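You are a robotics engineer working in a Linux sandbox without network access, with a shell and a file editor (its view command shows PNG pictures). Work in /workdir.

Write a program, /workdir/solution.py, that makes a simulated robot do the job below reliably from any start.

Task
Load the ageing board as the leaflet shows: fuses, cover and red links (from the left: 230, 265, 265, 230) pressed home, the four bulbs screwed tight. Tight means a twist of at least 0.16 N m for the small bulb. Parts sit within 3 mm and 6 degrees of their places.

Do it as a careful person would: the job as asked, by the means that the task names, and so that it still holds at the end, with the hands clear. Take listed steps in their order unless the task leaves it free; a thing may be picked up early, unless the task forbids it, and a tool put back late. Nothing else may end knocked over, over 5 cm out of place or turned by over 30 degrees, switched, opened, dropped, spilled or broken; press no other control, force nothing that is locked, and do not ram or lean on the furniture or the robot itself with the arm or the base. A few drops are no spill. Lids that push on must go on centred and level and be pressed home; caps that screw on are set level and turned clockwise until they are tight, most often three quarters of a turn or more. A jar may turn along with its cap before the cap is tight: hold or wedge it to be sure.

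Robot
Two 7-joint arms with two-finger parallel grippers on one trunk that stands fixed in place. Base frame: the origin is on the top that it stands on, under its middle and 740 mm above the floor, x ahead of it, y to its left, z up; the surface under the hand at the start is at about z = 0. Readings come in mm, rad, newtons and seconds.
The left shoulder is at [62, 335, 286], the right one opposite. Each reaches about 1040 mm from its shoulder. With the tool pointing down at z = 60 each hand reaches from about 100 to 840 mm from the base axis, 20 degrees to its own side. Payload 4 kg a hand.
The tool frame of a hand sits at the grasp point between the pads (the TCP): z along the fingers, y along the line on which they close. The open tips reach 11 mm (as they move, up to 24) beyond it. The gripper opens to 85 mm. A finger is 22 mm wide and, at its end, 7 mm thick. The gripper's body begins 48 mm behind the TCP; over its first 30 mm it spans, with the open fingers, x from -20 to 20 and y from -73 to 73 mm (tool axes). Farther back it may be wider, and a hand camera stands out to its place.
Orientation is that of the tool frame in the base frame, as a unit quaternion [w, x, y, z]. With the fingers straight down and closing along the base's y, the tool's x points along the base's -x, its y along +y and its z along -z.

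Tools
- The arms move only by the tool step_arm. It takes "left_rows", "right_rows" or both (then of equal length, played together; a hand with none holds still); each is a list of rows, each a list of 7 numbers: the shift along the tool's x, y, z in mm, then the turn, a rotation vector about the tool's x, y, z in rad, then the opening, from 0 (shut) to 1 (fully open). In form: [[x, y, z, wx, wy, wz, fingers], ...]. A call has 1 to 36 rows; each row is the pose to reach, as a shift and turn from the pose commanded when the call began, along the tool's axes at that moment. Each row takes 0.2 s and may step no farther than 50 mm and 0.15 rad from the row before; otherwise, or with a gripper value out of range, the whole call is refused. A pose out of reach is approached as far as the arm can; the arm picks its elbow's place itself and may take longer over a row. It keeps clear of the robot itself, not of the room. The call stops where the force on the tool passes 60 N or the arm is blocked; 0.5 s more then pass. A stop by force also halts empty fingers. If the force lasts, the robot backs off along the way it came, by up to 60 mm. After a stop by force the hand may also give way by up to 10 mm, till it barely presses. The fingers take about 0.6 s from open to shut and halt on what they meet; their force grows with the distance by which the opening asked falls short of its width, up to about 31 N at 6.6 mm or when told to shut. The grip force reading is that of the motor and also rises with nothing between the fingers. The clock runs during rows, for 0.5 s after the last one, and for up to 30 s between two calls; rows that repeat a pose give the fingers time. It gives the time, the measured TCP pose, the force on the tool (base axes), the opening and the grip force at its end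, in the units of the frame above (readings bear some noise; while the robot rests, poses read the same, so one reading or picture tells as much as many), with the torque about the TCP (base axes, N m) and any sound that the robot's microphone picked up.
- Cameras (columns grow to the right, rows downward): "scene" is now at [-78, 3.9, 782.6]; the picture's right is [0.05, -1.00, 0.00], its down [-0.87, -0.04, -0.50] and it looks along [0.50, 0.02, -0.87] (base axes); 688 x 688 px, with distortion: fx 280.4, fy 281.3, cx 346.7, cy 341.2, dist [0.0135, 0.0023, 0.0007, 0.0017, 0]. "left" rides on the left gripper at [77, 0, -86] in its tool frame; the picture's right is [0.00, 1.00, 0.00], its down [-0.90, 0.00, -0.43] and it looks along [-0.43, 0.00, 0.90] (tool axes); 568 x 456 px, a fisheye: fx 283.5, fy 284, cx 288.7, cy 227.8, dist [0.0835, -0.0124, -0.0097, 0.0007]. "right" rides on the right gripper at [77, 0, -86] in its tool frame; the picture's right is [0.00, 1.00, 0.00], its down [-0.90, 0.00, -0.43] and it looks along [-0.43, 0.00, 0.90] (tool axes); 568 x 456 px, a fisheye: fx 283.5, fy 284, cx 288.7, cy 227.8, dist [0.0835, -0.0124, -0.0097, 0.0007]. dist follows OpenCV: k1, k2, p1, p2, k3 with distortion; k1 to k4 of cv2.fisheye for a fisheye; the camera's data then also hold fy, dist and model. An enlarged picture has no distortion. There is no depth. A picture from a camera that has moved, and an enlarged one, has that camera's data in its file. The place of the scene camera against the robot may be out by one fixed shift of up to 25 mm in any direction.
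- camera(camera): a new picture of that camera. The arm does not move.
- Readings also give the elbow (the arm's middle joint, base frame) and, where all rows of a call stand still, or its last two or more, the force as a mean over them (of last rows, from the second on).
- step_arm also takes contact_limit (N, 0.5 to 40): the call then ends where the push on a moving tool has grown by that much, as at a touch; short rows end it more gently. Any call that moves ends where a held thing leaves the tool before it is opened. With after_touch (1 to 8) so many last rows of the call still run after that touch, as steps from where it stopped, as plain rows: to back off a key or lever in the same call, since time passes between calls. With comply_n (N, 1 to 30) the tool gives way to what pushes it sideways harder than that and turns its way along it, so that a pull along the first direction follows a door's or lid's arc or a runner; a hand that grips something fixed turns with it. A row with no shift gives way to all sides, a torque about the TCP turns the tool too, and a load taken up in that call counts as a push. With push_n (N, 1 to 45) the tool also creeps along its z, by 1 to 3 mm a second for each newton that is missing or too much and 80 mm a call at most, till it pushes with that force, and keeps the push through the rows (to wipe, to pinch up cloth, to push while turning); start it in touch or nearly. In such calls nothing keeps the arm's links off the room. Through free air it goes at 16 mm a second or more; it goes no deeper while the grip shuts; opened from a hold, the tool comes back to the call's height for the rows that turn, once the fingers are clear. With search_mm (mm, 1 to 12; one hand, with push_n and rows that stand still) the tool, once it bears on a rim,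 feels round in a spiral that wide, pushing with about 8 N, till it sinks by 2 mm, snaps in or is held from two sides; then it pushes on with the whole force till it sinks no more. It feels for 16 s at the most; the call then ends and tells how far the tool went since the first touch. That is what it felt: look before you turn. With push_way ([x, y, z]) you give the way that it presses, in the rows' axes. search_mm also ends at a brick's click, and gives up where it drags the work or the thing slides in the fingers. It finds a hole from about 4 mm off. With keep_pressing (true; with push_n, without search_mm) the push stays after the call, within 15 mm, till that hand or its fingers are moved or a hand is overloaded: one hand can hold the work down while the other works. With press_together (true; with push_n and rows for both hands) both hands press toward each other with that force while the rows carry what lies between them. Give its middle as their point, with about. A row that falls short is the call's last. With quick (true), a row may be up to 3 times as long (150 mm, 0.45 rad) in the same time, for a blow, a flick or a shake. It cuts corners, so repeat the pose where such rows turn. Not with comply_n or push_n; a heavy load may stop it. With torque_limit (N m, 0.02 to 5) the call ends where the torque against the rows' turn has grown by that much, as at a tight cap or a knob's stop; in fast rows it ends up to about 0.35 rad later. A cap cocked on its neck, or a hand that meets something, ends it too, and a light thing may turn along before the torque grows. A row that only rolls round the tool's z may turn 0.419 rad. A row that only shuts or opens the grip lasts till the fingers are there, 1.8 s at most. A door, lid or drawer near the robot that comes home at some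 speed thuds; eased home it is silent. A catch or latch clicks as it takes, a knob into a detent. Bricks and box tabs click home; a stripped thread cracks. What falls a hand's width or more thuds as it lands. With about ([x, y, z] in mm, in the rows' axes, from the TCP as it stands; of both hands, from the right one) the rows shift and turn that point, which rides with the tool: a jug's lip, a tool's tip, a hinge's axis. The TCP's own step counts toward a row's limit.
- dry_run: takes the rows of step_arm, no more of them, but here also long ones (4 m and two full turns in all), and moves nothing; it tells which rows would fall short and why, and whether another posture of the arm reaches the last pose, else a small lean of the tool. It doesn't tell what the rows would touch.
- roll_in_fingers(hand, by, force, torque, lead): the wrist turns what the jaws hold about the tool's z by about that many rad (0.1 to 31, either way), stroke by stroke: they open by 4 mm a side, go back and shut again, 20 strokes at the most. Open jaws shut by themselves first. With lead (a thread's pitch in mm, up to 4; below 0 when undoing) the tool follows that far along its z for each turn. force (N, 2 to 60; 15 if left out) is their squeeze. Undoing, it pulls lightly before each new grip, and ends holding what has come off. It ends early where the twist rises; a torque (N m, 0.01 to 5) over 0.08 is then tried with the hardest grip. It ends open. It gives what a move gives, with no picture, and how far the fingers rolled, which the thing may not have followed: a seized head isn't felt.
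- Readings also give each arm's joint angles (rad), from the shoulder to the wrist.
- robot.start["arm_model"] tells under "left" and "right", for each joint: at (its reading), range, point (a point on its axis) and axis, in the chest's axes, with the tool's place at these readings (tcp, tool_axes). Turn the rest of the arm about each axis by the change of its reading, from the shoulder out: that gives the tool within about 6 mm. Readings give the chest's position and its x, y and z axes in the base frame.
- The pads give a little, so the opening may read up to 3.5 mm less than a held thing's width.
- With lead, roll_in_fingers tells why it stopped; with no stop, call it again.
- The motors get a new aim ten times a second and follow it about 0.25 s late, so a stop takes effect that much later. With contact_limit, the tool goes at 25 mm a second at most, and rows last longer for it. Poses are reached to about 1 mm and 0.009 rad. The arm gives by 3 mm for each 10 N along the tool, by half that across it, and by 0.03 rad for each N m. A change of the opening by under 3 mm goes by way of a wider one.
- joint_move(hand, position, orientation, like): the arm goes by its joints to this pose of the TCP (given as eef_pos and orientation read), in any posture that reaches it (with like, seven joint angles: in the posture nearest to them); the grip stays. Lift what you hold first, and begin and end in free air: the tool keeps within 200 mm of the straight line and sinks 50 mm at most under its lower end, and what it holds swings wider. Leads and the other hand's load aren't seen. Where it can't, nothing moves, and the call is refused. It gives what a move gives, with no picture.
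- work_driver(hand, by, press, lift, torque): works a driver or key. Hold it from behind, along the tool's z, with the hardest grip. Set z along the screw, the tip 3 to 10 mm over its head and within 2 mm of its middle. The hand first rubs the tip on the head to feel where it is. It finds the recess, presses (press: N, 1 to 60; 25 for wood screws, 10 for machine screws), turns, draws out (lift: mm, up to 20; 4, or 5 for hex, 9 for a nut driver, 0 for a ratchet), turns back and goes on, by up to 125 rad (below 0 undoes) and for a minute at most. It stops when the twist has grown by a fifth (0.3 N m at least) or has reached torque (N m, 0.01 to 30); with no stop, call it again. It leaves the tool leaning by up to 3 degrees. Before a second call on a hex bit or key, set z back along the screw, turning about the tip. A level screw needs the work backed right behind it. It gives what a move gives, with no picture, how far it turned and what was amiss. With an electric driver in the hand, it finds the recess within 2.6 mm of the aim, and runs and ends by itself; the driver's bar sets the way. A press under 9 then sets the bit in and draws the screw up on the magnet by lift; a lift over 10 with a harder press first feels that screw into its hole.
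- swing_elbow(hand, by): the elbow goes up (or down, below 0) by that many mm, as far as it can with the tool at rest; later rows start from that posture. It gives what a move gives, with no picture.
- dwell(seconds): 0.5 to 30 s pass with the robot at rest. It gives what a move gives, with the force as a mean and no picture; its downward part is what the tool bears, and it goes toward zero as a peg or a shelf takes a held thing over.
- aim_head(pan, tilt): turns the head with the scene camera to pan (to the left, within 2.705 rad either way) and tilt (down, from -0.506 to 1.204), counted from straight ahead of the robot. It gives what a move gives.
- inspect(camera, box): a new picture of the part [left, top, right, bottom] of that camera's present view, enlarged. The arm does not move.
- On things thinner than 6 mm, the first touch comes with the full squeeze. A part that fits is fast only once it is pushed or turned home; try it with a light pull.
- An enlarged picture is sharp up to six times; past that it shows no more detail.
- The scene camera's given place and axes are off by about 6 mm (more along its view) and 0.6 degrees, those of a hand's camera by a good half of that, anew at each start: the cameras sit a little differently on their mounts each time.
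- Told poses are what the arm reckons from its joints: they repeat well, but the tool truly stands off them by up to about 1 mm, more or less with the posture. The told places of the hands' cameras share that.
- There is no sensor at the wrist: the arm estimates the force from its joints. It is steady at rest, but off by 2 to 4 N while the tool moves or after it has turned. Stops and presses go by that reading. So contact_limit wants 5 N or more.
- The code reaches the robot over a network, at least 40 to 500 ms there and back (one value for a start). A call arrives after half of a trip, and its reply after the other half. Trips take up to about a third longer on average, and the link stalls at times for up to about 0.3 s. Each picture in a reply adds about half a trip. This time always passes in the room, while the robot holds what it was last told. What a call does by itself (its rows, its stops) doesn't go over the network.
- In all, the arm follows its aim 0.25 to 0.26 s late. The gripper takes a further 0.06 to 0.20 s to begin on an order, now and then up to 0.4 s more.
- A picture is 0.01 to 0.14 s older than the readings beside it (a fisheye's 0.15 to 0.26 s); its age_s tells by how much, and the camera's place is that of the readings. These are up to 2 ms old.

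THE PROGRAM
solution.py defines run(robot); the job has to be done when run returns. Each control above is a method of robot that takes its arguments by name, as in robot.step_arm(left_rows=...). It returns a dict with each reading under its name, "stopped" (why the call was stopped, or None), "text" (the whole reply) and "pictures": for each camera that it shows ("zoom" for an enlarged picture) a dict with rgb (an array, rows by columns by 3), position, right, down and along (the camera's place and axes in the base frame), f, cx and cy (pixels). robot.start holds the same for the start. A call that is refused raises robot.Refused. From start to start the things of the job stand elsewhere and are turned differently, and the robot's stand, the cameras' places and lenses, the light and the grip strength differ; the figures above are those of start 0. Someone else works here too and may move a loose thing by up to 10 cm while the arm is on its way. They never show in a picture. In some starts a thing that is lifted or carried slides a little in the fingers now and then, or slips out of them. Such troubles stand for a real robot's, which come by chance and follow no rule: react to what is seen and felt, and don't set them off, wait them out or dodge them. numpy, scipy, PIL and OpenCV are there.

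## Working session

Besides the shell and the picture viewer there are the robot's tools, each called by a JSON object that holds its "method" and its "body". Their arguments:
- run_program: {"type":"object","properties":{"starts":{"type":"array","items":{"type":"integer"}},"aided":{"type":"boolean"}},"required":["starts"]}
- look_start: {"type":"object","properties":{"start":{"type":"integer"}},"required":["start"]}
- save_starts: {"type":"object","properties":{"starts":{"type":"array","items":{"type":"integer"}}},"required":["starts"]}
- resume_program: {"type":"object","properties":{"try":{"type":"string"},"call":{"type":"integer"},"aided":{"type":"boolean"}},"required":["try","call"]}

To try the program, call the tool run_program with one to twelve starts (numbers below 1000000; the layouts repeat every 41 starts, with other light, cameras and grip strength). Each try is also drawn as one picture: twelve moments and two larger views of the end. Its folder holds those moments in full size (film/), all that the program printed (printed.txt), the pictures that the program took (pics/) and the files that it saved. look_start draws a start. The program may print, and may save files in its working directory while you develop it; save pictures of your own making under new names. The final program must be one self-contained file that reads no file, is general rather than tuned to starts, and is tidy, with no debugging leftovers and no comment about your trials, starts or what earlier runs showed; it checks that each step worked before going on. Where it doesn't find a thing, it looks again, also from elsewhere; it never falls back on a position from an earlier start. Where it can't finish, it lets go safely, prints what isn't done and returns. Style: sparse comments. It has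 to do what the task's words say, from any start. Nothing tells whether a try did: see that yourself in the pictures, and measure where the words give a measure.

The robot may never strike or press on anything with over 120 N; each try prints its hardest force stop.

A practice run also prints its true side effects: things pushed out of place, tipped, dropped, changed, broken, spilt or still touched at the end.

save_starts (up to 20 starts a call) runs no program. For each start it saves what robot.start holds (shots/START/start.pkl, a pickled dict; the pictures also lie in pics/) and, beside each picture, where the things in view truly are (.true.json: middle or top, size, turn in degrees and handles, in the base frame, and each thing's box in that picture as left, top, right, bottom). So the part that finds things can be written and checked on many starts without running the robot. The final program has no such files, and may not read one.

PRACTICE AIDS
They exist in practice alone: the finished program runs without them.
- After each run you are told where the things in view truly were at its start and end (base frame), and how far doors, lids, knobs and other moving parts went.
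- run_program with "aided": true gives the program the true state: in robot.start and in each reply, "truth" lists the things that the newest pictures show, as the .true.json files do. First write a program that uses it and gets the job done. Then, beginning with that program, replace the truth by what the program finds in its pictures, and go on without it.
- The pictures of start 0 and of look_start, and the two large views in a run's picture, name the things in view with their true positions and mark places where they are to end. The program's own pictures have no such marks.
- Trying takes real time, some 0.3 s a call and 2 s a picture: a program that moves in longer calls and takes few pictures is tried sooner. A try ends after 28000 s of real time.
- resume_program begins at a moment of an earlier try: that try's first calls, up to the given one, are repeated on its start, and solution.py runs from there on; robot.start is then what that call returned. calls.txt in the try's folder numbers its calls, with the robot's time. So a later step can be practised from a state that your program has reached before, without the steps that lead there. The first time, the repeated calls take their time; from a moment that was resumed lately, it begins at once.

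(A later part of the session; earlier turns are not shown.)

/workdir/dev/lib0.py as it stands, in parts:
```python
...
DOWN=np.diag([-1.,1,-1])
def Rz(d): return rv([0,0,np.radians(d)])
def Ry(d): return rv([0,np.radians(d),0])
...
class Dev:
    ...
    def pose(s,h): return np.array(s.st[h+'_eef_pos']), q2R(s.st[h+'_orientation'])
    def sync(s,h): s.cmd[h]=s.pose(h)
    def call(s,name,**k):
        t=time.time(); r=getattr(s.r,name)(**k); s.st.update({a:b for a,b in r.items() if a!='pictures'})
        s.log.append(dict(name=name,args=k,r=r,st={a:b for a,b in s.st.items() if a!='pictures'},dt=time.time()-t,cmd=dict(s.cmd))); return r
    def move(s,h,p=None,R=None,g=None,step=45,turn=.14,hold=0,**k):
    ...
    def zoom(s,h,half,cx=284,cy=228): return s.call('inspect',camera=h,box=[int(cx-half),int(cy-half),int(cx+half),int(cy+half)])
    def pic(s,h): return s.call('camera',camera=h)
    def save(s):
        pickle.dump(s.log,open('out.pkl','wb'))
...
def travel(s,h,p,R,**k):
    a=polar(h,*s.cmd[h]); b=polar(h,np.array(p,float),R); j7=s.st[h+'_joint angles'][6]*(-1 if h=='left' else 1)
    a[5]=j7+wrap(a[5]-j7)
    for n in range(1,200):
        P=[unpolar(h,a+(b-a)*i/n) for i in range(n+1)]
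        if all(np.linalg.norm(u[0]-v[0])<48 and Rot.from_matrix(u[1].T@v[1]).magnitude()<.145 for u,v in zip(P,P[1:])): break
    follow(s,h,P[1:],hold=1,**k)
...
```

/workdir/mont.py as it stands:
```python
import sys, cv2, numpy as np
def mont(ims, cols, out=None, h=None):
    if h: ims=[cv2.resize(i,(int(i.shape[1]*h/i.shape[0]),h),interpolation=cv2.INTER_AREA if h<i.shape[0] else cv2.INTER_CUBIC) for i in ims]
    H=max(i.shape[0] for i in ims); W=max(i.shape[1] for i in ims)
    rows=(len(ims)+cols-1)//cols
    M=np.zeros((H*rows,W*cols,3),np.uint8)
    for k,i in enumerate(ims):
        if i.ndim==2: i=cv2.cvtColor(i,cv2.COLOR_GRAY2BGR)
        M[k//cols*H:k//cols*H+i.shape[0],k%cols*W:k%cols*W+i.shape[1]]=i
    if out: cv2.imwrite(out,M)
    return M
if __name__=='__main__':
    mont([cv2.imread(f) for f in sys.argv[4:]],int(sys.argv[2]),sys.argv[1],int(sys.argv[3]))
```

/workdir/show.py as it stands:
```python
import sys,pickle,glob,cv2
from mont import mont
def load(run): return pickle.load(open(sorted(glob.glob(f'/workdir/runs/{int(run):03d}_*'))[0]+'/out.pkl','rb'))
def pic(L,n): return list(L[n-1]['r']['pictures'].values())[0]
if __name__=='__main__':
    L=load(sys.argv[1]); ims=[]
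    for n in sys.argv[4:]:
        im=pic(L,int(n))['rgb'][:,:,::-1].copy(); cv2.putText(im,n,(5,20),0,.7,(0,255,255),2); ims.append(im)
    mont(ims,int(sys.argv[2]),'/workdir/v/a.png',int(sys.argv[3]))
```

```bash
cd /workdir/runs; cat $(ls -d *start2 | tail -1)/printed.txt | cut -c1-330 | head -75
```

```text
6 {'contact_limit': 8} p [427.3, -132.0, 24.6] F [-0.1, -1.2, 1.9] gap 16.8 0.0
7 {} p [427.3, -132.2, 24.9] F [-0.3, -0.9, 2.0] gap 9.9 31.6
   truth [294.0, -101.0, 65.0] -90.0 128 
STOP stopped in row 7 (right hand): the force on the tool changed by as much as was asked; the commanded pose now lies on the row's line, as far along as the tool got {'stopped in row 7 (right hand)': "the force on the tool changed by as much as was asked; the commanded pose now lies on the row's line, as far along as the tool g
12 {'contact_limit': 6} p [294.8, -99.9, 75.7] F [-1.1, -0.7, 1.8] gap 9.9 31.8
   truth [295.0, -101.0, 56.0] -90.0 128 
   truth [295.0, -101.0, 52.0] -90.0 120 
17 {} p [294.8, -100.3, 90.1] F [-1.5, 0.9, 1.5] gap 0.0 25.5
STOP stopped in row 9 (right hand): the force on the tool changed by as much as was asked; the commanded pose now lies on the row's line, as far along as the tool got {'stopped in row 9 (right hand)': "the force on the tool changed by as much as was asked; the commanded pose now lies on the row's line, as far along as the tool g
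18 {'contact_limit': 6} p [295.3, -99.6, 78.5] F [-1.5, 0.0, 0.0] gap 0.0 26.1
   truth [295.0, -100.0, 50.0] -90.0 110 
STOP None {'heard': 'snap'}
19 {'push_n': 10} p [295.4, -99.8, 75.4] F [-1.1, -0.9, 8.1] gap 0.0 21.7
   truth [295.0, -101.0, 47.0] -90.0 108 
20 {'push_n': 20} p [295.7, -99.7, 73.7] F [-3.3, -1.8, 21.0] gap 0.0 21.5
   truth [295.0, -100.0, 46.0] -90.0 107 
21 {'push_n': 30} p [295.7, -99.6, 73.7] F [-3.7, -3.6, 28.7] gap 0.0 21.7
   truth [295.0, -100.0, 46.0] -90.0 106 
STOP stopped in row 1 (right hand): the force on the tool changed by as much as was asked; the commanded pose now lies on the row's line, as far along as the tool got {'stopped in row 1 (right hand)': "the force on the tool changed by as much as was asked; the commanded pose now lies on the row's line, as far along as the tool g
26 {'contact_limit': 8} p [324.4, -258.1, 36.1] F [-2.4, 1.7, 0.8] gap 16.8 0.1
27 {} p [324.9, -258.1, 36.5] F [-1.2, 2.7, 1.0] gap 8.0 31.9
   truth [295.0, -20.0, 51.0] 90.0 30 
STOP stopped in row 1 (right hand): the held thing left the tool; the commanded pose is now the measured one {'stopped in row 1 (right hand)': 'the held thing left the tool; the commanded pose is now the measured one'}
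32 {'contact_limit': 6} p [294.7, -20.4, 84.4] F [0.1, -0.2, 0.6] gap 0.0 26.2
   truth [295.0, -20.0, 51.0] 90.0 30 
STOP None {'heard': 'snap'}
33 {'push_n': 20} p [295.4, -19.7, 74.2] F [-2.7, -3.7, 19.3] gap 0.0 21.7
   truth [295.0, -19.0, 46.0] 90.0 37 
   truth [295.0, -19.0, 46.0] 90.0 36 
38 {} p [294.4, -21.0, 81.8] F [0.1, 0.8, 1.1] gap 0.0 26.0
STOP stopped in row 7 (right hand): the force on the tool changed by as much as was asked; the commanded pose now lies on the row's line, as far along as the tool got {'stopped in row 7 (right hand)': "the force on the tool changed by as much as was asked; the commanded pose now lies on the row's line, as far along as the tool g
39 {'contact_limit': 6} p [294.8, -20.4, 74.7] F [-0.3, -1.4, 1.7] gap 0.0 21.8
   truth [295.0, -19.0, 46.0] 90.0 36 
40 {'push_n': 10} p [294.9, -20.4, 74.4] F [-1.5, -3.1, 10.9] gap 0.0 22.1
   truth [295.0, -19.0, 46.0] 90.0 36 
41 {'push_n': 20} p [295.0, -20.6, 74.0] F [-2.4, -5.3, 20.6] gap 0.0 22.0
   truth [295.0, -19.0, 46.0] 90.0 37 
42 {'push_n': 30} p [295.1, -20.5, 73.8] F [-3.7, -7.3, 30.0] gap 0.0 22.3
   truth [295.0, -19.0, 46.0] 90.0 38 
47 {'contact_limit': 8} p [443.4, -270.8, 45.3] F [0.8, -1.0, 0.7] gap 26.0 0.2
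48 {} p [443.4, -270.9, 45.4] F [0.6, -1.2, 1.0] gap 12.7 31.8
   truth [236.0, 150.0, 73.0] 90.0 0 
STOP stopped in row 9 (right hand): the force on the tool changed by as much as was asked; the commanded pose now lies on the row's line, as far along as the tool got {'stopped in row 9 (right hand)': "the force on the tool changed by as much as was asked; the commanded pose now lies on the row's line, as far along as the tool g
53 {'contact_limit': 6} p [236.9, 149.0, 85.8] F [1.5, 0.0, -2.0] gap 12.7 31.7
   truth [237.0, 149.0, 60.0] 90.0 0 
STOP stopped in row 6 (right hand): it sank and bears again, or is held from two sides; the commanded pose is now the measured one {'the right tool went since the first touch': [0.2, -1.0, -5.6], 'heard': 'snap', 'stopped in row 6 (right hand)': 'it sank and bears again, or is held from two sides; the commanded pose is now the m
54 {'push_n': 20, 'search_mm': 3} p [237.1, 148.7, 78.3] F [0.7, -0.9, 2.1] gap 12.7 31.0
   truth [237.0, 149.0, 52.0] 90.0 0 
57 {} p [236.9, 149.0, 116.0] F [2.8, -0.3, -1.4] gap 0.0 25.9
STOP stopped in row 13 (right hand): the force on the tool changed by as much as was asked; the commanded pose now lies on the row's line, as far along as the tool got {'stopped in row 13 (right hand)': "the force on the tool changed by as much as was asked; the commanded pose now lies on the row's line, as far along as the tool
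58 {'contact_limit': 6} p [236.7, 149.1, 95.0] F [-1.7, -0.4, 2.2] gap 0.0 25.5
59 {'push_n': 35} p [236.9, 149.7, 94.4] F [-4.2, -11.2, 35.3] gap 0.0 22.1
   truth [237.0, 150.0, 52.0] 90.0 0 
65 {'contact_limit': 8} p [461.4, 436.9, 51.9] F [-1.3, -0.2, 0.4] gap 25.6 0.1
66 {} p [461.4, 437.0, 52.2] F [-1.7, 0.4, 0.6] gap 9.9 32.1
   truth [292.0, 20.0, 80.0] -90.0 0 
STOP stopped in row 14 (left hand): the force on the tool changed by as much as was asked; the commanded pose now lies on the row's line, as far along as the tool got {'stopped in row 14 (left hand)': "the force on the tool changed by as much as was asked; the commanded pose now lies on the row's line, as far along as the tool g
72 {'contact_limit': 6} p [291.9, 19.3, 89.3] F [-1.8, -0.4, 1.9] gap 9.9 31.9
   truth [292.0, 20.0, 57.0] -90.0 0 
STOP stopped in row 6 (left hand): it sank and bears again, or is held from two sides; the commanded pose is now the measured one {'the left tool went since the first touch': [3.1, 0.6, -4.7], 'heard': 'snap', 'stopped in row 6 (left hand)': 'it sank and bears again, or is held from two sides; the commanded pose is now the measu
73 {'push_n': 20, 'search_mm': 3} p [295.2, 19.8, 84.2] F [-1.4, 0.9, 0.8] gap 9.9 31.4
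   truth [295.0, 20.0, 52.0] -90.0 0 
76 {} p [294.5, 19.6, 112.1] F [-0.9, 0.5, -0.1] gap 0.0 24.6
STOP stopped in row 10 (left hand): the force on the tool changed by as much as was asked; the commanded pose now lies on the row's line, as far along as the tool got {'stopped in row 10 (left hand)': "the force on the tool changed by as much as was asked; the commanded pose now lies on the row's line, as far along as the tool g
77 {'contact_limit': 6} p [295.0, 19.2, 96.0] F [-0.9, -1.1, 1.3] gap 0.0 24.3
78 {'push_n': 35} p [295.0, 19.1, 95.9] F [-4.9, 6.7, 33.8] gap 0.0 22.2
   truth [295.0, 20.0, 52.0] -90.0 0 
83 {'contact_limit': 8} p [331.3, 259.3, 73.1] F [-0.2, -0.7, 0.1] gap 64.0 0.0
84 {} p [331.5, 259.3, 73.3] F [-0.3, -0.1, 0.4] gap 44.0 31.3
   truth [357.0, 139.0, 123.0] 59.0 1 
STOP stopped in row 13 (left hand): the force on the tool changed by as much as was asked; the commanded pose now lies on the row's line, as far along as the tool got {'stopped in row 13 (left hand)': "the force on the tool changed by as much as was asked; the commanded pose now lies on the row's line, as far along as the tool g
89 {'contact_limit': 6} p [356.6, 140.1, 114.2] F [-2.1, 0.9, 0.5] gap 44.0 31.3
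   truth [357.0, 140.0, 90.0] 59.0 0 
['time_s: 241.9', 'left_eef_pos: [357.2, 139.7, 105.5]', 'left_orientation: [0.004, -0.388, 0.921, 0.008]', 'left_contact_force: [-0.9, 1.5, -0.5]', 'left_mean force: [-1.31, 1.09, -0.71]', 'left_torque: [-0.06, -0.24, 0.0]', 'left_finger_gap: 65.7', 'left_grip_force: 0.1', 'left_joint angles: [0.079, 0.525, -0.684, 2.079, 0.524
   truth [357.0, 140.0, 81.0] -114.0 0 
```

```bash
cd /workdir
python3 show.py 7 4 456 11 13 16 52 70 71 87 88
```

```text
(no output)
```

View /workdir/v/a.png

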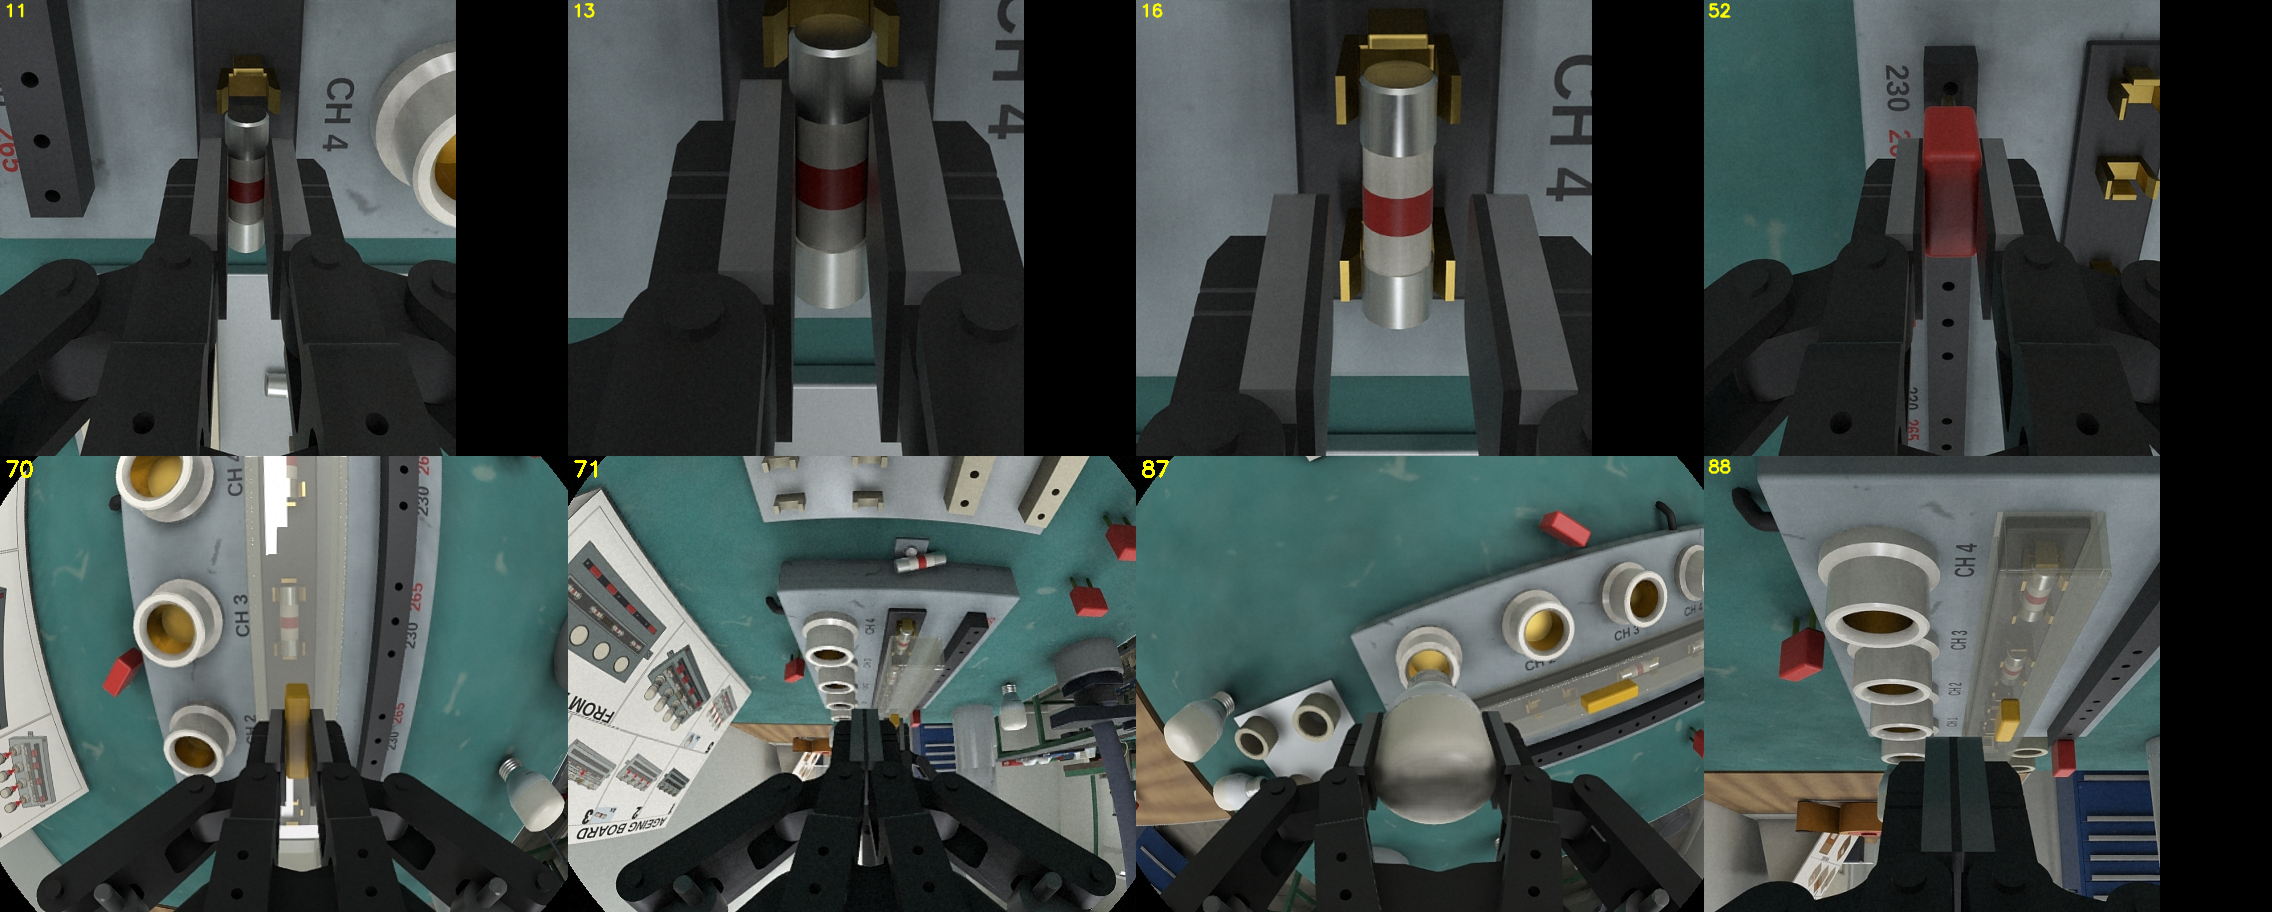

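```bash
cd /workdir && cat dev/lib0.py > solution.py; cat >> solution.py <<'E'
def tr(d,name,p):
    T=[t for t in d.st.get('truth',[]) if name in t['name']]
    if T: t=min(T,key=lambda t:np.linalg.norm(np.array(t['centre'][:2])-p[:2])); return t['centre'],t['yaw'],t['tilt']
def go(d,h,p,R): travel(d,h,p,R,quiet=True)
def run(robot):
    d=Dev(robot)
    try:
        go(d,'right',[380,-200,420],Rz(90)@Ry(-64)@DOWN)
        go(d,'left',[400,150,470],Rz(90)@DOWN)
        for g in (1,.55,.2):
            d.move('left',g=g,hold=2); d.zoom('right',80,287,200)
        go(d,'left',[400,150,470],Rz(180)@DOWN); d.zoom('right',100,287,180)
        d.g['left']=.75; go(d,'left',[332,260,150],Rz(160)@DOWN)
        go(d,'right',[450,-330,250],Rz(80)@Ry(-45)@DOWN); d.pic('right')
        go(d,'right',[330,-200,300],Rz(150)@Ry(-35)@DOWN); d.pic('right')
        go(d,'right',[330,-150,250],Rz(-70)@Ry(-35)@DOWN); d.pic('right')
        go(d,'right',[0,-680,300],Rz(80)@DOWN); d.pic('scene')
        h='left'; d.move(h,[332,260,80]); d.move(h,g=0); d.move(h,[332,260,165])
        t=np.array([356.6,139.7,140]); go(d,h,t+[0,0,25],Rz(160)@DOWN); d.sync(h); d.move(h,t,hold=1); d.sync(h)
        d.move(h,t-[0,0,30],step=3,contact_limit=6); print(tr(d,'bulb',t))
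        def rep(r): print(r['time_s'],r['stopped'] and r['stopped'][:90],r.get('heard'),r['left_eef_pos'],r['left_joint angles'][6],r['left_contact_force'],r['left_torque'],r['left_finger_gap'],tr(d,'bulb',t))
        for k in range(7):
            r=d.call('step_arm',left_rows=[[0,0,0,0,0,.3*i,0] for i in range(1,11)],push_n=5,torque_limit=.12); rep(r)
            if r['stopped']: break
            r=d.call('step_arm',left_rows=[[0,0,0,0,0,0,.63]]+[[0,0,0,0,0,-.375*i,.63] for i in range(1,9)]+[[0,0,0,0,0,-3,.63],[0,0,0,0,0,-3,0]]); rep(r)
        for k in range(16):
            r=d.call('step_arm',left_rows=[[0,0,0,0,0,.05,0]]*2); rep(r)
        r=d.call('step_arm',left_rows=[[0,0,0,0,0,0,.63]]*2); rep(r)
    finally: d.save()
E
```

```text
(no output)
```

{"method": "run_program", "body": {"starts": [2], "aided": true}}

```text
start 2: the program ran to its end; ended at 129 s after 53 calls; force stops 0; side effects: none; picture: runs/008_start2/film.png
truly, at the start (base frame, mm): cartridge fuse middle [288.0, -156.0, 10.0], turned 5.0 degrees; cartridge fuse middle [325.0, -259.0, 11.0], turned -6.0 degrees; cartridge fuse middle [427.0, -132.0, 5.0], turned -128.0 degrees; cartridge fuse middle [433.0, -293.0, 5.0], turned 131.0 degrees; red link plug middle [149.0, -222.0, 19.0], turned 15.0 degrees; red link plug middle [444.0, -271.0, 19.0], turned -30.0 degrees; red link plug middle [414.0, 17.0, 19.0], turned 47.0 degrees; red link plug middle [133.0, -149.0, 19.0], turned -173.0 degrees; small bulb middle [272.0, 410.0, 23.0], turned 180.0 degrees; small bulb middle [62.0, 138.0, 43.0], turned -2.0 degrees; small bulb middle [378.0, 361.0, 43.0], turned -21.0 degrees; small bulb middle [332.0, 260.0, 49.0], turned 60.0 degrees; clear fuse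 cover middle [461.0, 439.0, 20.0], turned -1.0 degrees; ageing leaflet middle [605.0, -41.0, 133.0], turned -94.0 degrees
truly, at the end (base frame, mm): cartridge fuse middle [288.0, -156.0, 10.0], turned 5.0 degrees; cartridge fuse middle [325.0, -259.0, 11.0], turned -6.0 degrees; cartridge fuse middle [427.0, -132.0, 5.0], turned -128.0 degrees; cartridge fuse middle [433.0, -293.0, 5.0], turned 131.0 degrees; red link plug middle [149.0, -222.0, 19.0], turned 15.0 degrees; red link plug middle [444.0, -271.0, 19.0], turned -30.0 degrees; red link plug middle [414.0, 17.0, 19.0], turned 47.0 degrees; red link plug middle [133.0, -149.0, 19.0], turned -173.0 degrees; small bulb middle [272.0, 410.0, 23.0], turned 180.0 degrees; small bulb middle [62.0, 138.0, 43.0], turned -2.0 degrees; small bulb middle [378.0, 361.0, 43.0], turned -21.0 degrees; small bulb middle [357.0, 140.0, 81.0], turned -121.0 degrees; clear fuse cover middle [461.0, 439.0, 20.0], turned -1.0 degrees; ageing leaflet middle [605.0, -41.0, 133.0], turned -94.0 degrees; yellow plug middle [325.0, -686.0, 7.0], turned 0.0 degrees
ne None [356.7, 140.3, 106.7] 3.079 [-0.6, 1.8, 4.7] [-0.17, -0.19, -0.07] 44.8 ([357.0, 140.0, 81.0], -82.0, 0)
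105.1 None None [357.0, 140.1, 105.0] 0.899 [-0.6, 2.2, -0.3] [0.34, -0.09, -0.1] 44.8 ([357.0, 140.0, 81.0], -82.0, 0)
106.9 stopped in row 3 (left hand): the torque grew by the amount asked; the commanded pose is n None [357.1, 140.2, 104.8] 1.265 [-0.8, 2.0, -0.1] [-0.09, -0.16, -0.16] 44.8 ([357.0, 140.0, 81.0], -107.0, 0)
108.0 None None [357.1, 140.3, 104.8] 1.306 [0.1, -1.7, -0.5] [0.22, -0.12, 0.14] 44.8 ([357.0, 140.0, 81.0], -109.0, 0)
109.3 None None [357.1, 140.3, 104.7] 1.349 [0.6, -0.2, -0.1] [-0.07, -0.12, 0.18] 44.8 ([357.0, 140.0, 81.0], -112.0, 0)
110.5 None None [357.1, 140.3, 104.7] 1.388 [0.3, -0.2, -0.6] [-0.13, -0.23, 0.3] 44.8 ([357.0, 140.0, 81.0], -115.0, 0)
111.7 None None [357.1, 140.3, 104.7] 1.426 [-0.7, -1.5, 0.0] [0.05, -0.34, 0.15] 44.8 ([357.0, 140.0, 81.0], -117.0, 0)
112.9 None None [357.1, 140.3, 104.6] 1.473 [0.2, 0.6, -0.7] [-0.19, -0.08, 0.19] 44.8 ([357.0, 140.0, 81.0], -121.0, 0)
114.1 None None [357.2, 140.3, 104.6] 1.511 [-0.2, -0.4, -0.1] [-0.13, -0.26, 0.65] 44.4 ([357.0, 140.0, 81.0], -121.0, 0)
115.3 None None [357.2, 140.4, 104.5] 1.55 [0.6, 0.6, 0.5] [-0.21, -0.05, 0.93] 44.0 ([357.0, 140.0, 81.0], -121.0, 0)
116.5 None None [357.2, 140.4, 104.5] 1.588 [1.1, -2.0, -0.7] [0.02, 0.13, 0.84] 44.4 ([357.0, 140.0, 81.0], -121.0, 0)
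117.7 None None [357.1, 140.6, 104.5] 1.623 [0.3, -1.3, 0.8] [-0.04, -0.21, 0.93] 44.4 ([357.0, 140.0, 81.0], -121.0, 0)
118.9 None None [357.1, 140.9, 104.3] 1.669 [-0.8, 1.5, 1.7] [-0.35, -0.43, 0.84] 44.8 ([357.0, 140.0, 81.0], -121.0, 0)
120.9 None None [357.3, 140.1, 104.3] 1.707 [0.4, 0.1, 1.1] [-0.17, -0.21, 0.74] 44.8 ([357.0, 140.0, 81.0], -121.0, 0)
122.1 None None [357.2, 140.9, 104.4] 1.761 [-0.6, 0.0, -1.8] [0.03, -0.17, 0.68] 44.8 ([357.0, 140.0, 81.0], -121.0, 0)
123.3 None None [357.3, 140.2, 104.4] 1.805 [-0.4, -1.2, -0.5] [-0.26, -0.36, 0.73] 44.8 ([357.0, 140.0, 81.0], -121.0, 0)
124.5 None None [357.3, 140.4, 104.4] 1.843 [-1.1, -1.2, 0.0] [0.14, -0.29, 0.58] 44.4 ([357.0, 140.0, 81.0], -121.0, 0)
125.7 None None [357.3, 140.6, 104.4] 1.881 [-1.2, 0.0, 0.9] [-0.06, -0.24, 0.78] 44.0 ([357.0, 140.0, 81.0], -121.0, 0)
126.9 None None [357.3, 140.8, 104.4] 1.913 [1.0, 0.8, -0.8] [-0.2, -0.11, 0.93] 44.4 ([357.0, 140.0, 81.0], -121.0, 0)
129.3 None None [357.3, 140.7, 104.3] 1.932 [-0.3, -1.4, 0.1] [0.26, -0.15, -0.28] 54.0 ([357.0, 140.0, 81.0], -121.0, 0)
```

```bash
cd /workdir; cat runs/008_start2/printed.txt | cut -c1-200 | head -22; grep -v step_arm runs/008_start2/calls.txt | cut -d' ' -f1 | xargs python3 show.py 8 4 500
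```

```text
21 {} p [331.9, 259.3, 80.0] F [0.8, 0.0, -0.6] gap 44.0 31.9
STOP stopped in row 8 (left hand): the force on the tool changed by as much as was asked; the commanded pose now lies on the row's line, as far along as the tool got {'stopped in row 8 (left hand)': "
25 {'contact_limit': 6} p [357.3, 140.0, 121.5] F [0.9, -0.9, 0.0] gap 44.0 31.8
([357.0, 140.0, 90.0], 60.0, 0)
56.1 None None [356.8, 140.3, 119.8] 2.084 [-1.8, 0.8, 7.2] [-0.18, -0.4, -0.13] 44.0 ([357.0, 140.0, 88.0], -113.0, 0)
61.6 None None [357.6, 140.0, 118.7] 0.705 [3.5, -1.0, 0.5] [0.09, -0.01, -0.14] 44.8 ([357.0, 140.0, 88.0], -113.0, 0)
66.9 None None [356.8, 140.1, 117.0] 2.998 [-1.4, 0.9, 3.4] [-0.24, -0.39, -0.03] 44.8 ([357.0, 140.0, 87.0], 75.0, 0)
72.4 None None [357.2, 140.2, 115.3] 0.74 [-0.9, 0.6, 1.0] [-0.29, -0.28, -0.02] 44.8 ([357.0, 140.0, 87.0], 75.0, 0)
77.7 None None [357.4, 140.2, 113.6] 3.04 [-1.1, 0.9, 3.4] [-0.18, -0.26, -0.18] 44.8 ([357.0, 140.0, 85.0], -97.0, 0)
83.4 None None [357.0, 140.1, 111.7] 0.813 [0.2, -0.5, 0.8] [-0.06, -0.23, 0.1] 44.0 ([357.0, 140.0, 85.0], -98.0, 0)
88.7 None None [357.6, 140.0, 109.9] 3.081 [-2.6, 1.4, 4.9] [0.05, -0.45, -0.1] 44.0 ([357.0, 140.0, 83.0], 90.0, 0)
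94.3 None None [357.6, 139.9, 108.4] 0.846 [2.5, 1.3, -0.5] [-0.2, -0.28, -0.17] 44.8 ([357.0, 140.0, 83.0], 90.0, 0)
99.6 None None [356.7, 140.3, 106.7] 3.079 [-0.6, 1.8, 4.7] [-0.17, -0.19, -0.07] 44.8 ([357.0, 140.0, 81.0], -82.0, 0)
105.1 None None [357.0, 140.1, 105.0] 0.899 [-0.6, 2.2, -0.3] [0.34, -0.09, -0.1] 44.8 ([357.0, 140.0, 81.0], -82.0, 0)
106.9 stopped in row 3 (left hand): the torque grew by the amount asked; the commanded pose is n None [357.1, 140.2, 104.8] 1.265 [-0.8, 2.0, -0.1] [-0.09, -0.16, -0.16] 44.8 ([357.0, 140.0, 81.0], -1
108.0 None None [357.1, 140.3, 104.8] 1.306 [0.1, -1.7, -0.5] [0.22, -0.12, 0.14] 44.8 ([357.0, 140.0, 81.0], -109.0, 0)
109.3 None None [357.1, 140.3, 104.7] 1.349 [0.6, -0.2, -0.1] [-0.07, -0.12, 0.18] 44.8 ([357.0, 140.0, 81.0], -112.0, 0)
110.5 None None [357.1, 140.3, 104.7] 1.388 [0.3, -0.2, -0.6] [-0.13, -0.23, 0.3] 44.8 ([357.0, 140.0, 81.0], -115.0, 0)
111.7 None None [357.1, 140.3, 104.7] 1.426 [-0.7, -1.5, 0.0] [0.05, -0.34, 0.15] 44.8 ([357.0, 140.0, 81.0], -117.0, 0)
112.9 None None [357.1, 140.3, 104.6] 1.473 [0.2, 0.6, -0.7] [-0.19, -0.08, 0.19] 44.8 ([357.0, 140.0, 81.0], -121.0, 0)
114.1 None None [357.2, 140.3, 104.6] 1.511 [-0.2, -0.4, -0.1] [-0.13, -0.26, 0.65] 44.4 ([357.0, 140.0, 81.0], -121.0, 0)
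115.3 None None [357.2, 140.4, 104.5] 1.55 [0.6, 0.6, 0.5] [-0.21, -0.05, 0.93] 44.0 ([357.0, 140.0, 81.0], -121.0, 0)
```

View /workdir/v/a.png

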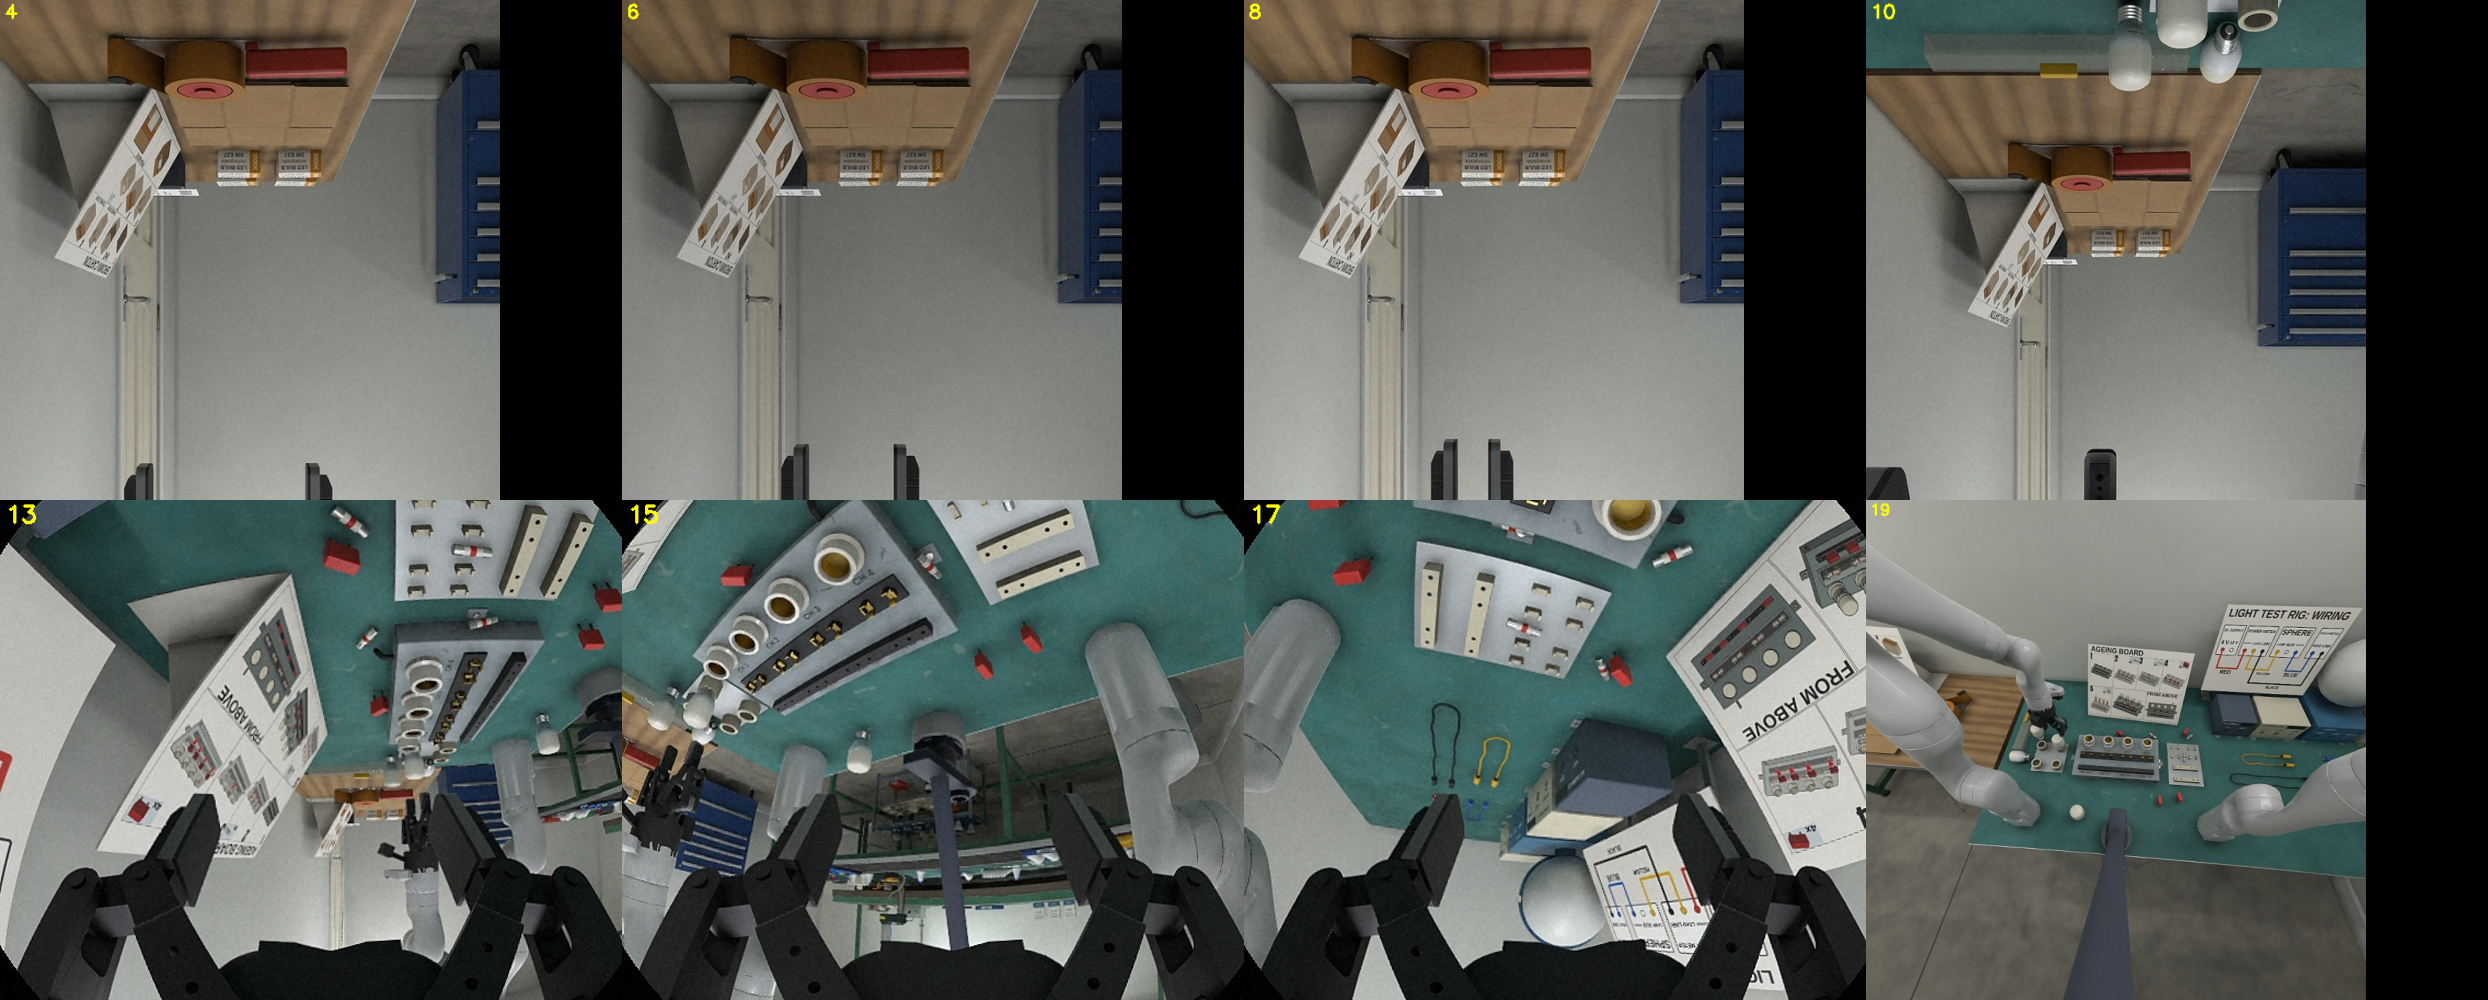

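```bash
cd /workdir
mkdir -p src && cat > src/a_core.py <<'E'
"""Loads the ageing board: fuses, cover, links, bulbs.

Lengths are in mm and poses are 4 x 4 matrices in the base frame. Parts are found by fitting
their outlines in several pictures; grips and paths are chosen against a model of the bench.
"""
import itertools

import cv2
import numpy as np
from scipy.spatial.transform import Rotation

X, Y, Z = np.eye(3)
DEG = np.pi / 180


class Setback(Exception):
    """A step did not work; the part is looked for and tried again."""


# ---------------------------------------------------------------- geometry

def norm(v):
    return np.linalg.norm(v, axis=-1)


def unit(v):
    v = np.asarray(v, float)
    return v / np.maximum(norm(v), 1e-9)[..., None]


def dot(a, b):
    return (a * b).sum(-1)


def wrap(angle):
    return (angle + np.pi) % (2 * np.pi) - np.pi


def ramp(x, low, high):
    return np.clip((x - low) / (high - low), 0, 1)


def heading(angle):
    return np.stack([np.cos(angle), np.sin(angle), np.zeros_like(angle)], -1)


def frame(axes, origin=(0, 0, 0)):
    origin = np.asarray(origin, float)
    T = np.zeros(np.broadcast_shapes(axes.shape[:-2], origin.shape[:-1]) + (4, 4))
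    T[..., :3, :3], T[..., :3, 3], T[..., 3, 3] = axes, origin, 1
    return T


def shift(by):
    return frame(np.eye(3), by)


def turn(axis, angle=1.0):
    v = np.asarray(axis, float) * np.asarray(angle, float)[..., None]
    return frame(Rotation.from_rotvec(v.reshape(-1, 3)).as_matrix().reshape(v.shape + (3,)))


def turn_of(T):
    return Rotation.from_matrix(T[..., :3, :3]).as_rotvec()


def swing(a, b):
    """The smallest turn that takes direction a to direction b."""
    return turn(unit(np.cross(a, b) + 1e-8 * X), np.arccos(np.clip(dot(a, b), -1, 1)))


def pos(T):
    return T[..., :3, 3]


def inv(T):
    back = np.swapaxes(T[..., :3, :3], -1, -2)
    return frame(back, -(back @ T[..., :3, 3:])[..., 0])


def rotate(T, vectors):
    return vectors @ np.swapaxes(T[..., :3, :3], -1, -2)


def apply(T, points):
    points = np.asarray(points, float)
    return rotate(T, points) + (pos(T) if points.ndim == 1 else pos(T)[..., None, :])


def twist(v):
    return shift(v[:3]) @ turn(v[3:])


# A solid is a row: its pose, three half sizes and a radius that rounds it about its z.

def solid(T, half, radius=0):
    return np.r_[T.ravel(), half, radius]


def box(x0, x1, y0, y1, z0, z1):
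    low, high = np.array([x0, y0, z0]), np.array([x1, y1, z1])
    return solid(shift((low + high) / 2), abs(high - low) / 2)


def post(x, y, radius, z0, z1):
    return solid(shift([x, y, (z0 + z1) / 2]), [0, 0, abs(z1 - z0) / 2], radius)


def rod(a, b, radius):
    return solid(shift((a + b) / 2) @ swing(Z, unit(b - a)), [0, 0, norm(b - a) / 2 + radius], radius)


def placed(T, solids):
    solids = np.array(solids).reshape(-1, 20)
    solids[:, :16] = (T @ solids[:, :16].reshape(-1, 4, 4)).reshape(-1, 16)
    return solids


def distance(points, solids, far=60.0):
    """Signed distance from points to the nearest solid, cut off at far."""
    flat = np.ascontiguousarray(np.reshape(points, (-1, 3)).T, np.float32)
    best = np.full(flat.shape[1], far, np.float32)
    if not best.size:
        return best.reshape(np.shape(points)[:-1])
    low, high = flat.min(1), flat.max(1)
    for row in solids:
        T, half, radius = row[:16].reshape(4, 4), row[16:19], row[19]
        span = abs(T[:3, :3]) @ (half + [radius, radius, 0]) + far
        if (pos(T) - span > high).any() or (pos(T) + span < low).any():
            continue
        near = np.flatnonzero((abs(flat - np.float32(pos(T))[:, None]) < np.float32(span)[:, None]).all(0))
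        q = abs(T[:3, :3].T @ (flat[:, near] - T[:3, 3:])) - half[:, None]
        side = np.hypot(*np.maximum(q[:2], 0)) + np.minimum(q[:2].max(0), 0) - radius
        d = np.hypot(np.maximum(side, 0), np.maximum(q[2], 0)) + np.minimum(np.maximum(side, q[2]), 0)
        best[near] = np.minimum(best[near], d)
    return best.reshape(np.shape(points)[:-1])


def hidden(points, eye, solids, skip=2.5):
    """Which points have a solid between them and the eye."""
    ray = eye - points
    length = norm(ray)
    ray = ray / length[:, None]
    blocked = np.zeros(len(points), bool)
    for row in solids:
        T, half, radius = row[:16].reshape(4, 4), row[16:19], row[19]
        start, way = (points - pos(T)) @ T[:3, :3], ray @ T[:3, :3] + 1e-9
        edge = np.sign(way) * (half + [radius, radius, 0])
        enter, leave = ((-edge - start) / way).max(1), ((edge - start) / way).min(1)
        if radius:
            a, b = dot(way[:, :2], way[:, :2]), dot(way[:, :2], start[:, :2])
            root = np.sqrt(np.maximum(b * b - a * (dot(start[:, :2], start[:, :2]) - radius ** 2), 0))
            enter, leave = np.maximum(enter, (-b - root) / a), np.minimum(leave, (-b + root) / a)
        blocked |= np.maximum(enter, skip) < np.minimum(leave, length - 30)
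    return blocked


def skin(solids, step):
    """Points on the surface of solids, about step apart."""
    points = []
    for row in solids:
        T, half, radius = row[:16].reshape(4, 4), row[16:19], row[19]
        ticks = [np.linspace(-h, h, int(np.ceil(2 * h / step)) + 1) for h in half]
        if radius:
            ring = radius * heading(np.linspace(0, 2 * np.pi, max(12, int(6.3 * radius / step)), endpoint=False))
            own = (ring + ticks[2][:, None, None] * Z).reshape(-1, 3)
            own = np.vstack([own, half[2] * Z, -half[2] * Z])
        else:
            own = np.stack(np.meshgrid(*ticks), -1).reshape(-1, 3)
            own = own[(abs(own) > half - 1e-6).any(1)]
        points.append(apply(T, own))
    return np.vstack(points)


E
cat > src/c_view.py <<'E'
# ---------------------------------------------------------------- pictures

def told_pose(picture):
    u, _, v = np.linalg.svd(np.array([picture["right"], picture["down"], picture["along"]]).T)
    return frame(u @ v, picture["position"])


class View:
    """A picture with the pose of its camera and the solids of the robot that may hide things."""

    def __init__(self, picture, pose, gains=(1, 1, 1), screens=()):
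        self.picture, self.pose, self.gains, self.screens = picture, pose, np.float32(gains), screens
        self.focal = np.array([picture["f"], picture.get("fy", picture["f"])])
        self.middle = np.array([picture["cx"], picture["cy"]])
        self.size = np.array(picture["rgb"].shape[1::-1])
        self.rgb = cv2.GaussianBlur(picture["rgb"].astype(np.float32), (0, 0), 0.8) * self.gains

    @property
    def eye(self):
        return pos(self.pose)

    def project(self, points):
        q = (points - self.eye) @ self.pose[:3, :3]
        xy = q[..., :2] / np.maximum(q[..., 2:], 1e-3)
        model, k = self.picture.get("model"), self.picture.get("dist")
        if model == "fisheye":
            r = np.maximum(norm(xy), 1e-9)
            t = np.minimum(np.arctan(r), 1.35)
            xy = xy * (t * np.polyval([k[3], k[2], k[1], k[0], 1], t * t) / r)[..., None]
        elif model:
            rr = dot(xy, xy)[..., None]
            skew = np.array([k[3], k[2]])
            xy = xy * (np.polyval([k[4], k[1], k[0], 1], np.minimum(rr, 4)) + 2 * dot(xy, skew)[..., None]) + rr * skew
        return xy * self.focal + self.middle

    def ray(self, pixels):
        xy = ((np.reshape(pixels, (-1, 1, 2)) - self.middle) / self.focal).astype(float)
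        model, k = self.picture.get("model"), np.array(self.picture.get("dist", 0), float)
        if model == "fisheye":
            xy = cv2.fisheye.undistortPoints(xy, np.eye(3), k)
        elif model:
            xy = cv2.undistortPoints(xy, np.eye(3), k)
        rays = unit(rotate(self.pose, np.c_[xy[:, 0], np.ones(len(xy))]))
        return rays.reshape(np.shape(pixels)[:-1] + (3,))

    def at_height(self, pixels, z):
        ray = self.ray(pixels)
        return self.eye + ray * ((z - self.eye[2]) / np.minimum(ray[..., 2], -1e-3))[..., None]

    def frames(self, points):
        uv = self.project(points)
        inside = ((uv > 2) & (uv < self.size - 3)).all(-1)
        return inside & (dot(unit(points - self.eye), self.pose[:3, 2]) > 0.53)

    def sees(self, points, solids):
        seen = self.frames(points)
        seen[seen] = ~hidden(points[seen], self.eye, [*solids, *self.screens])
        return seen

    def grain(self, point):
        """Size of a pixel at a point, in mm."""
        across = unit(np.cross(point - self.eye, self.pose[:3, 1]))
        return 1 / max(norm(self.project(point + across) - self.project(point)), 1e-3)

    def colours(self, points):
        uv = np.clip(self.project(points), -9, 9999).astype(np.float32).reshape(-1, 2)
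        padded = np.resize(uv, (len(uv) // 512 + 1, 512, 2))
        found = cv2.remap(self.rgb, padded, None, cv2.INTER_LINEAR, borderMode=cv2.BORDER_REPLICATE)
        return found.reshape(-1, 3)[:len(uv)].reshape(np.shape(points))


E
cat > dev/m7.py <<'E'
import sys; sys.path[:0]=['/workdir']
exec(open('/workdir/src/a_core.py').read()+open('/workdir/src/c_view.py').read())
from show import *; from truth import *
L=load(8)
a=pic(L,19)['rgb'][120:560,300:688,::-1]; b=start(14)['pictures']['scene']['rgb'][200:640,300:688,::-1]
mont([cv2.resize(i,None,fx=2,fy=2,interpolation=cv2.INTER_CUBIC) for i in (a,b)],2,'/workdir/v/a.png')
E
python3 dev/m7.py
```

```text
(no output)
```

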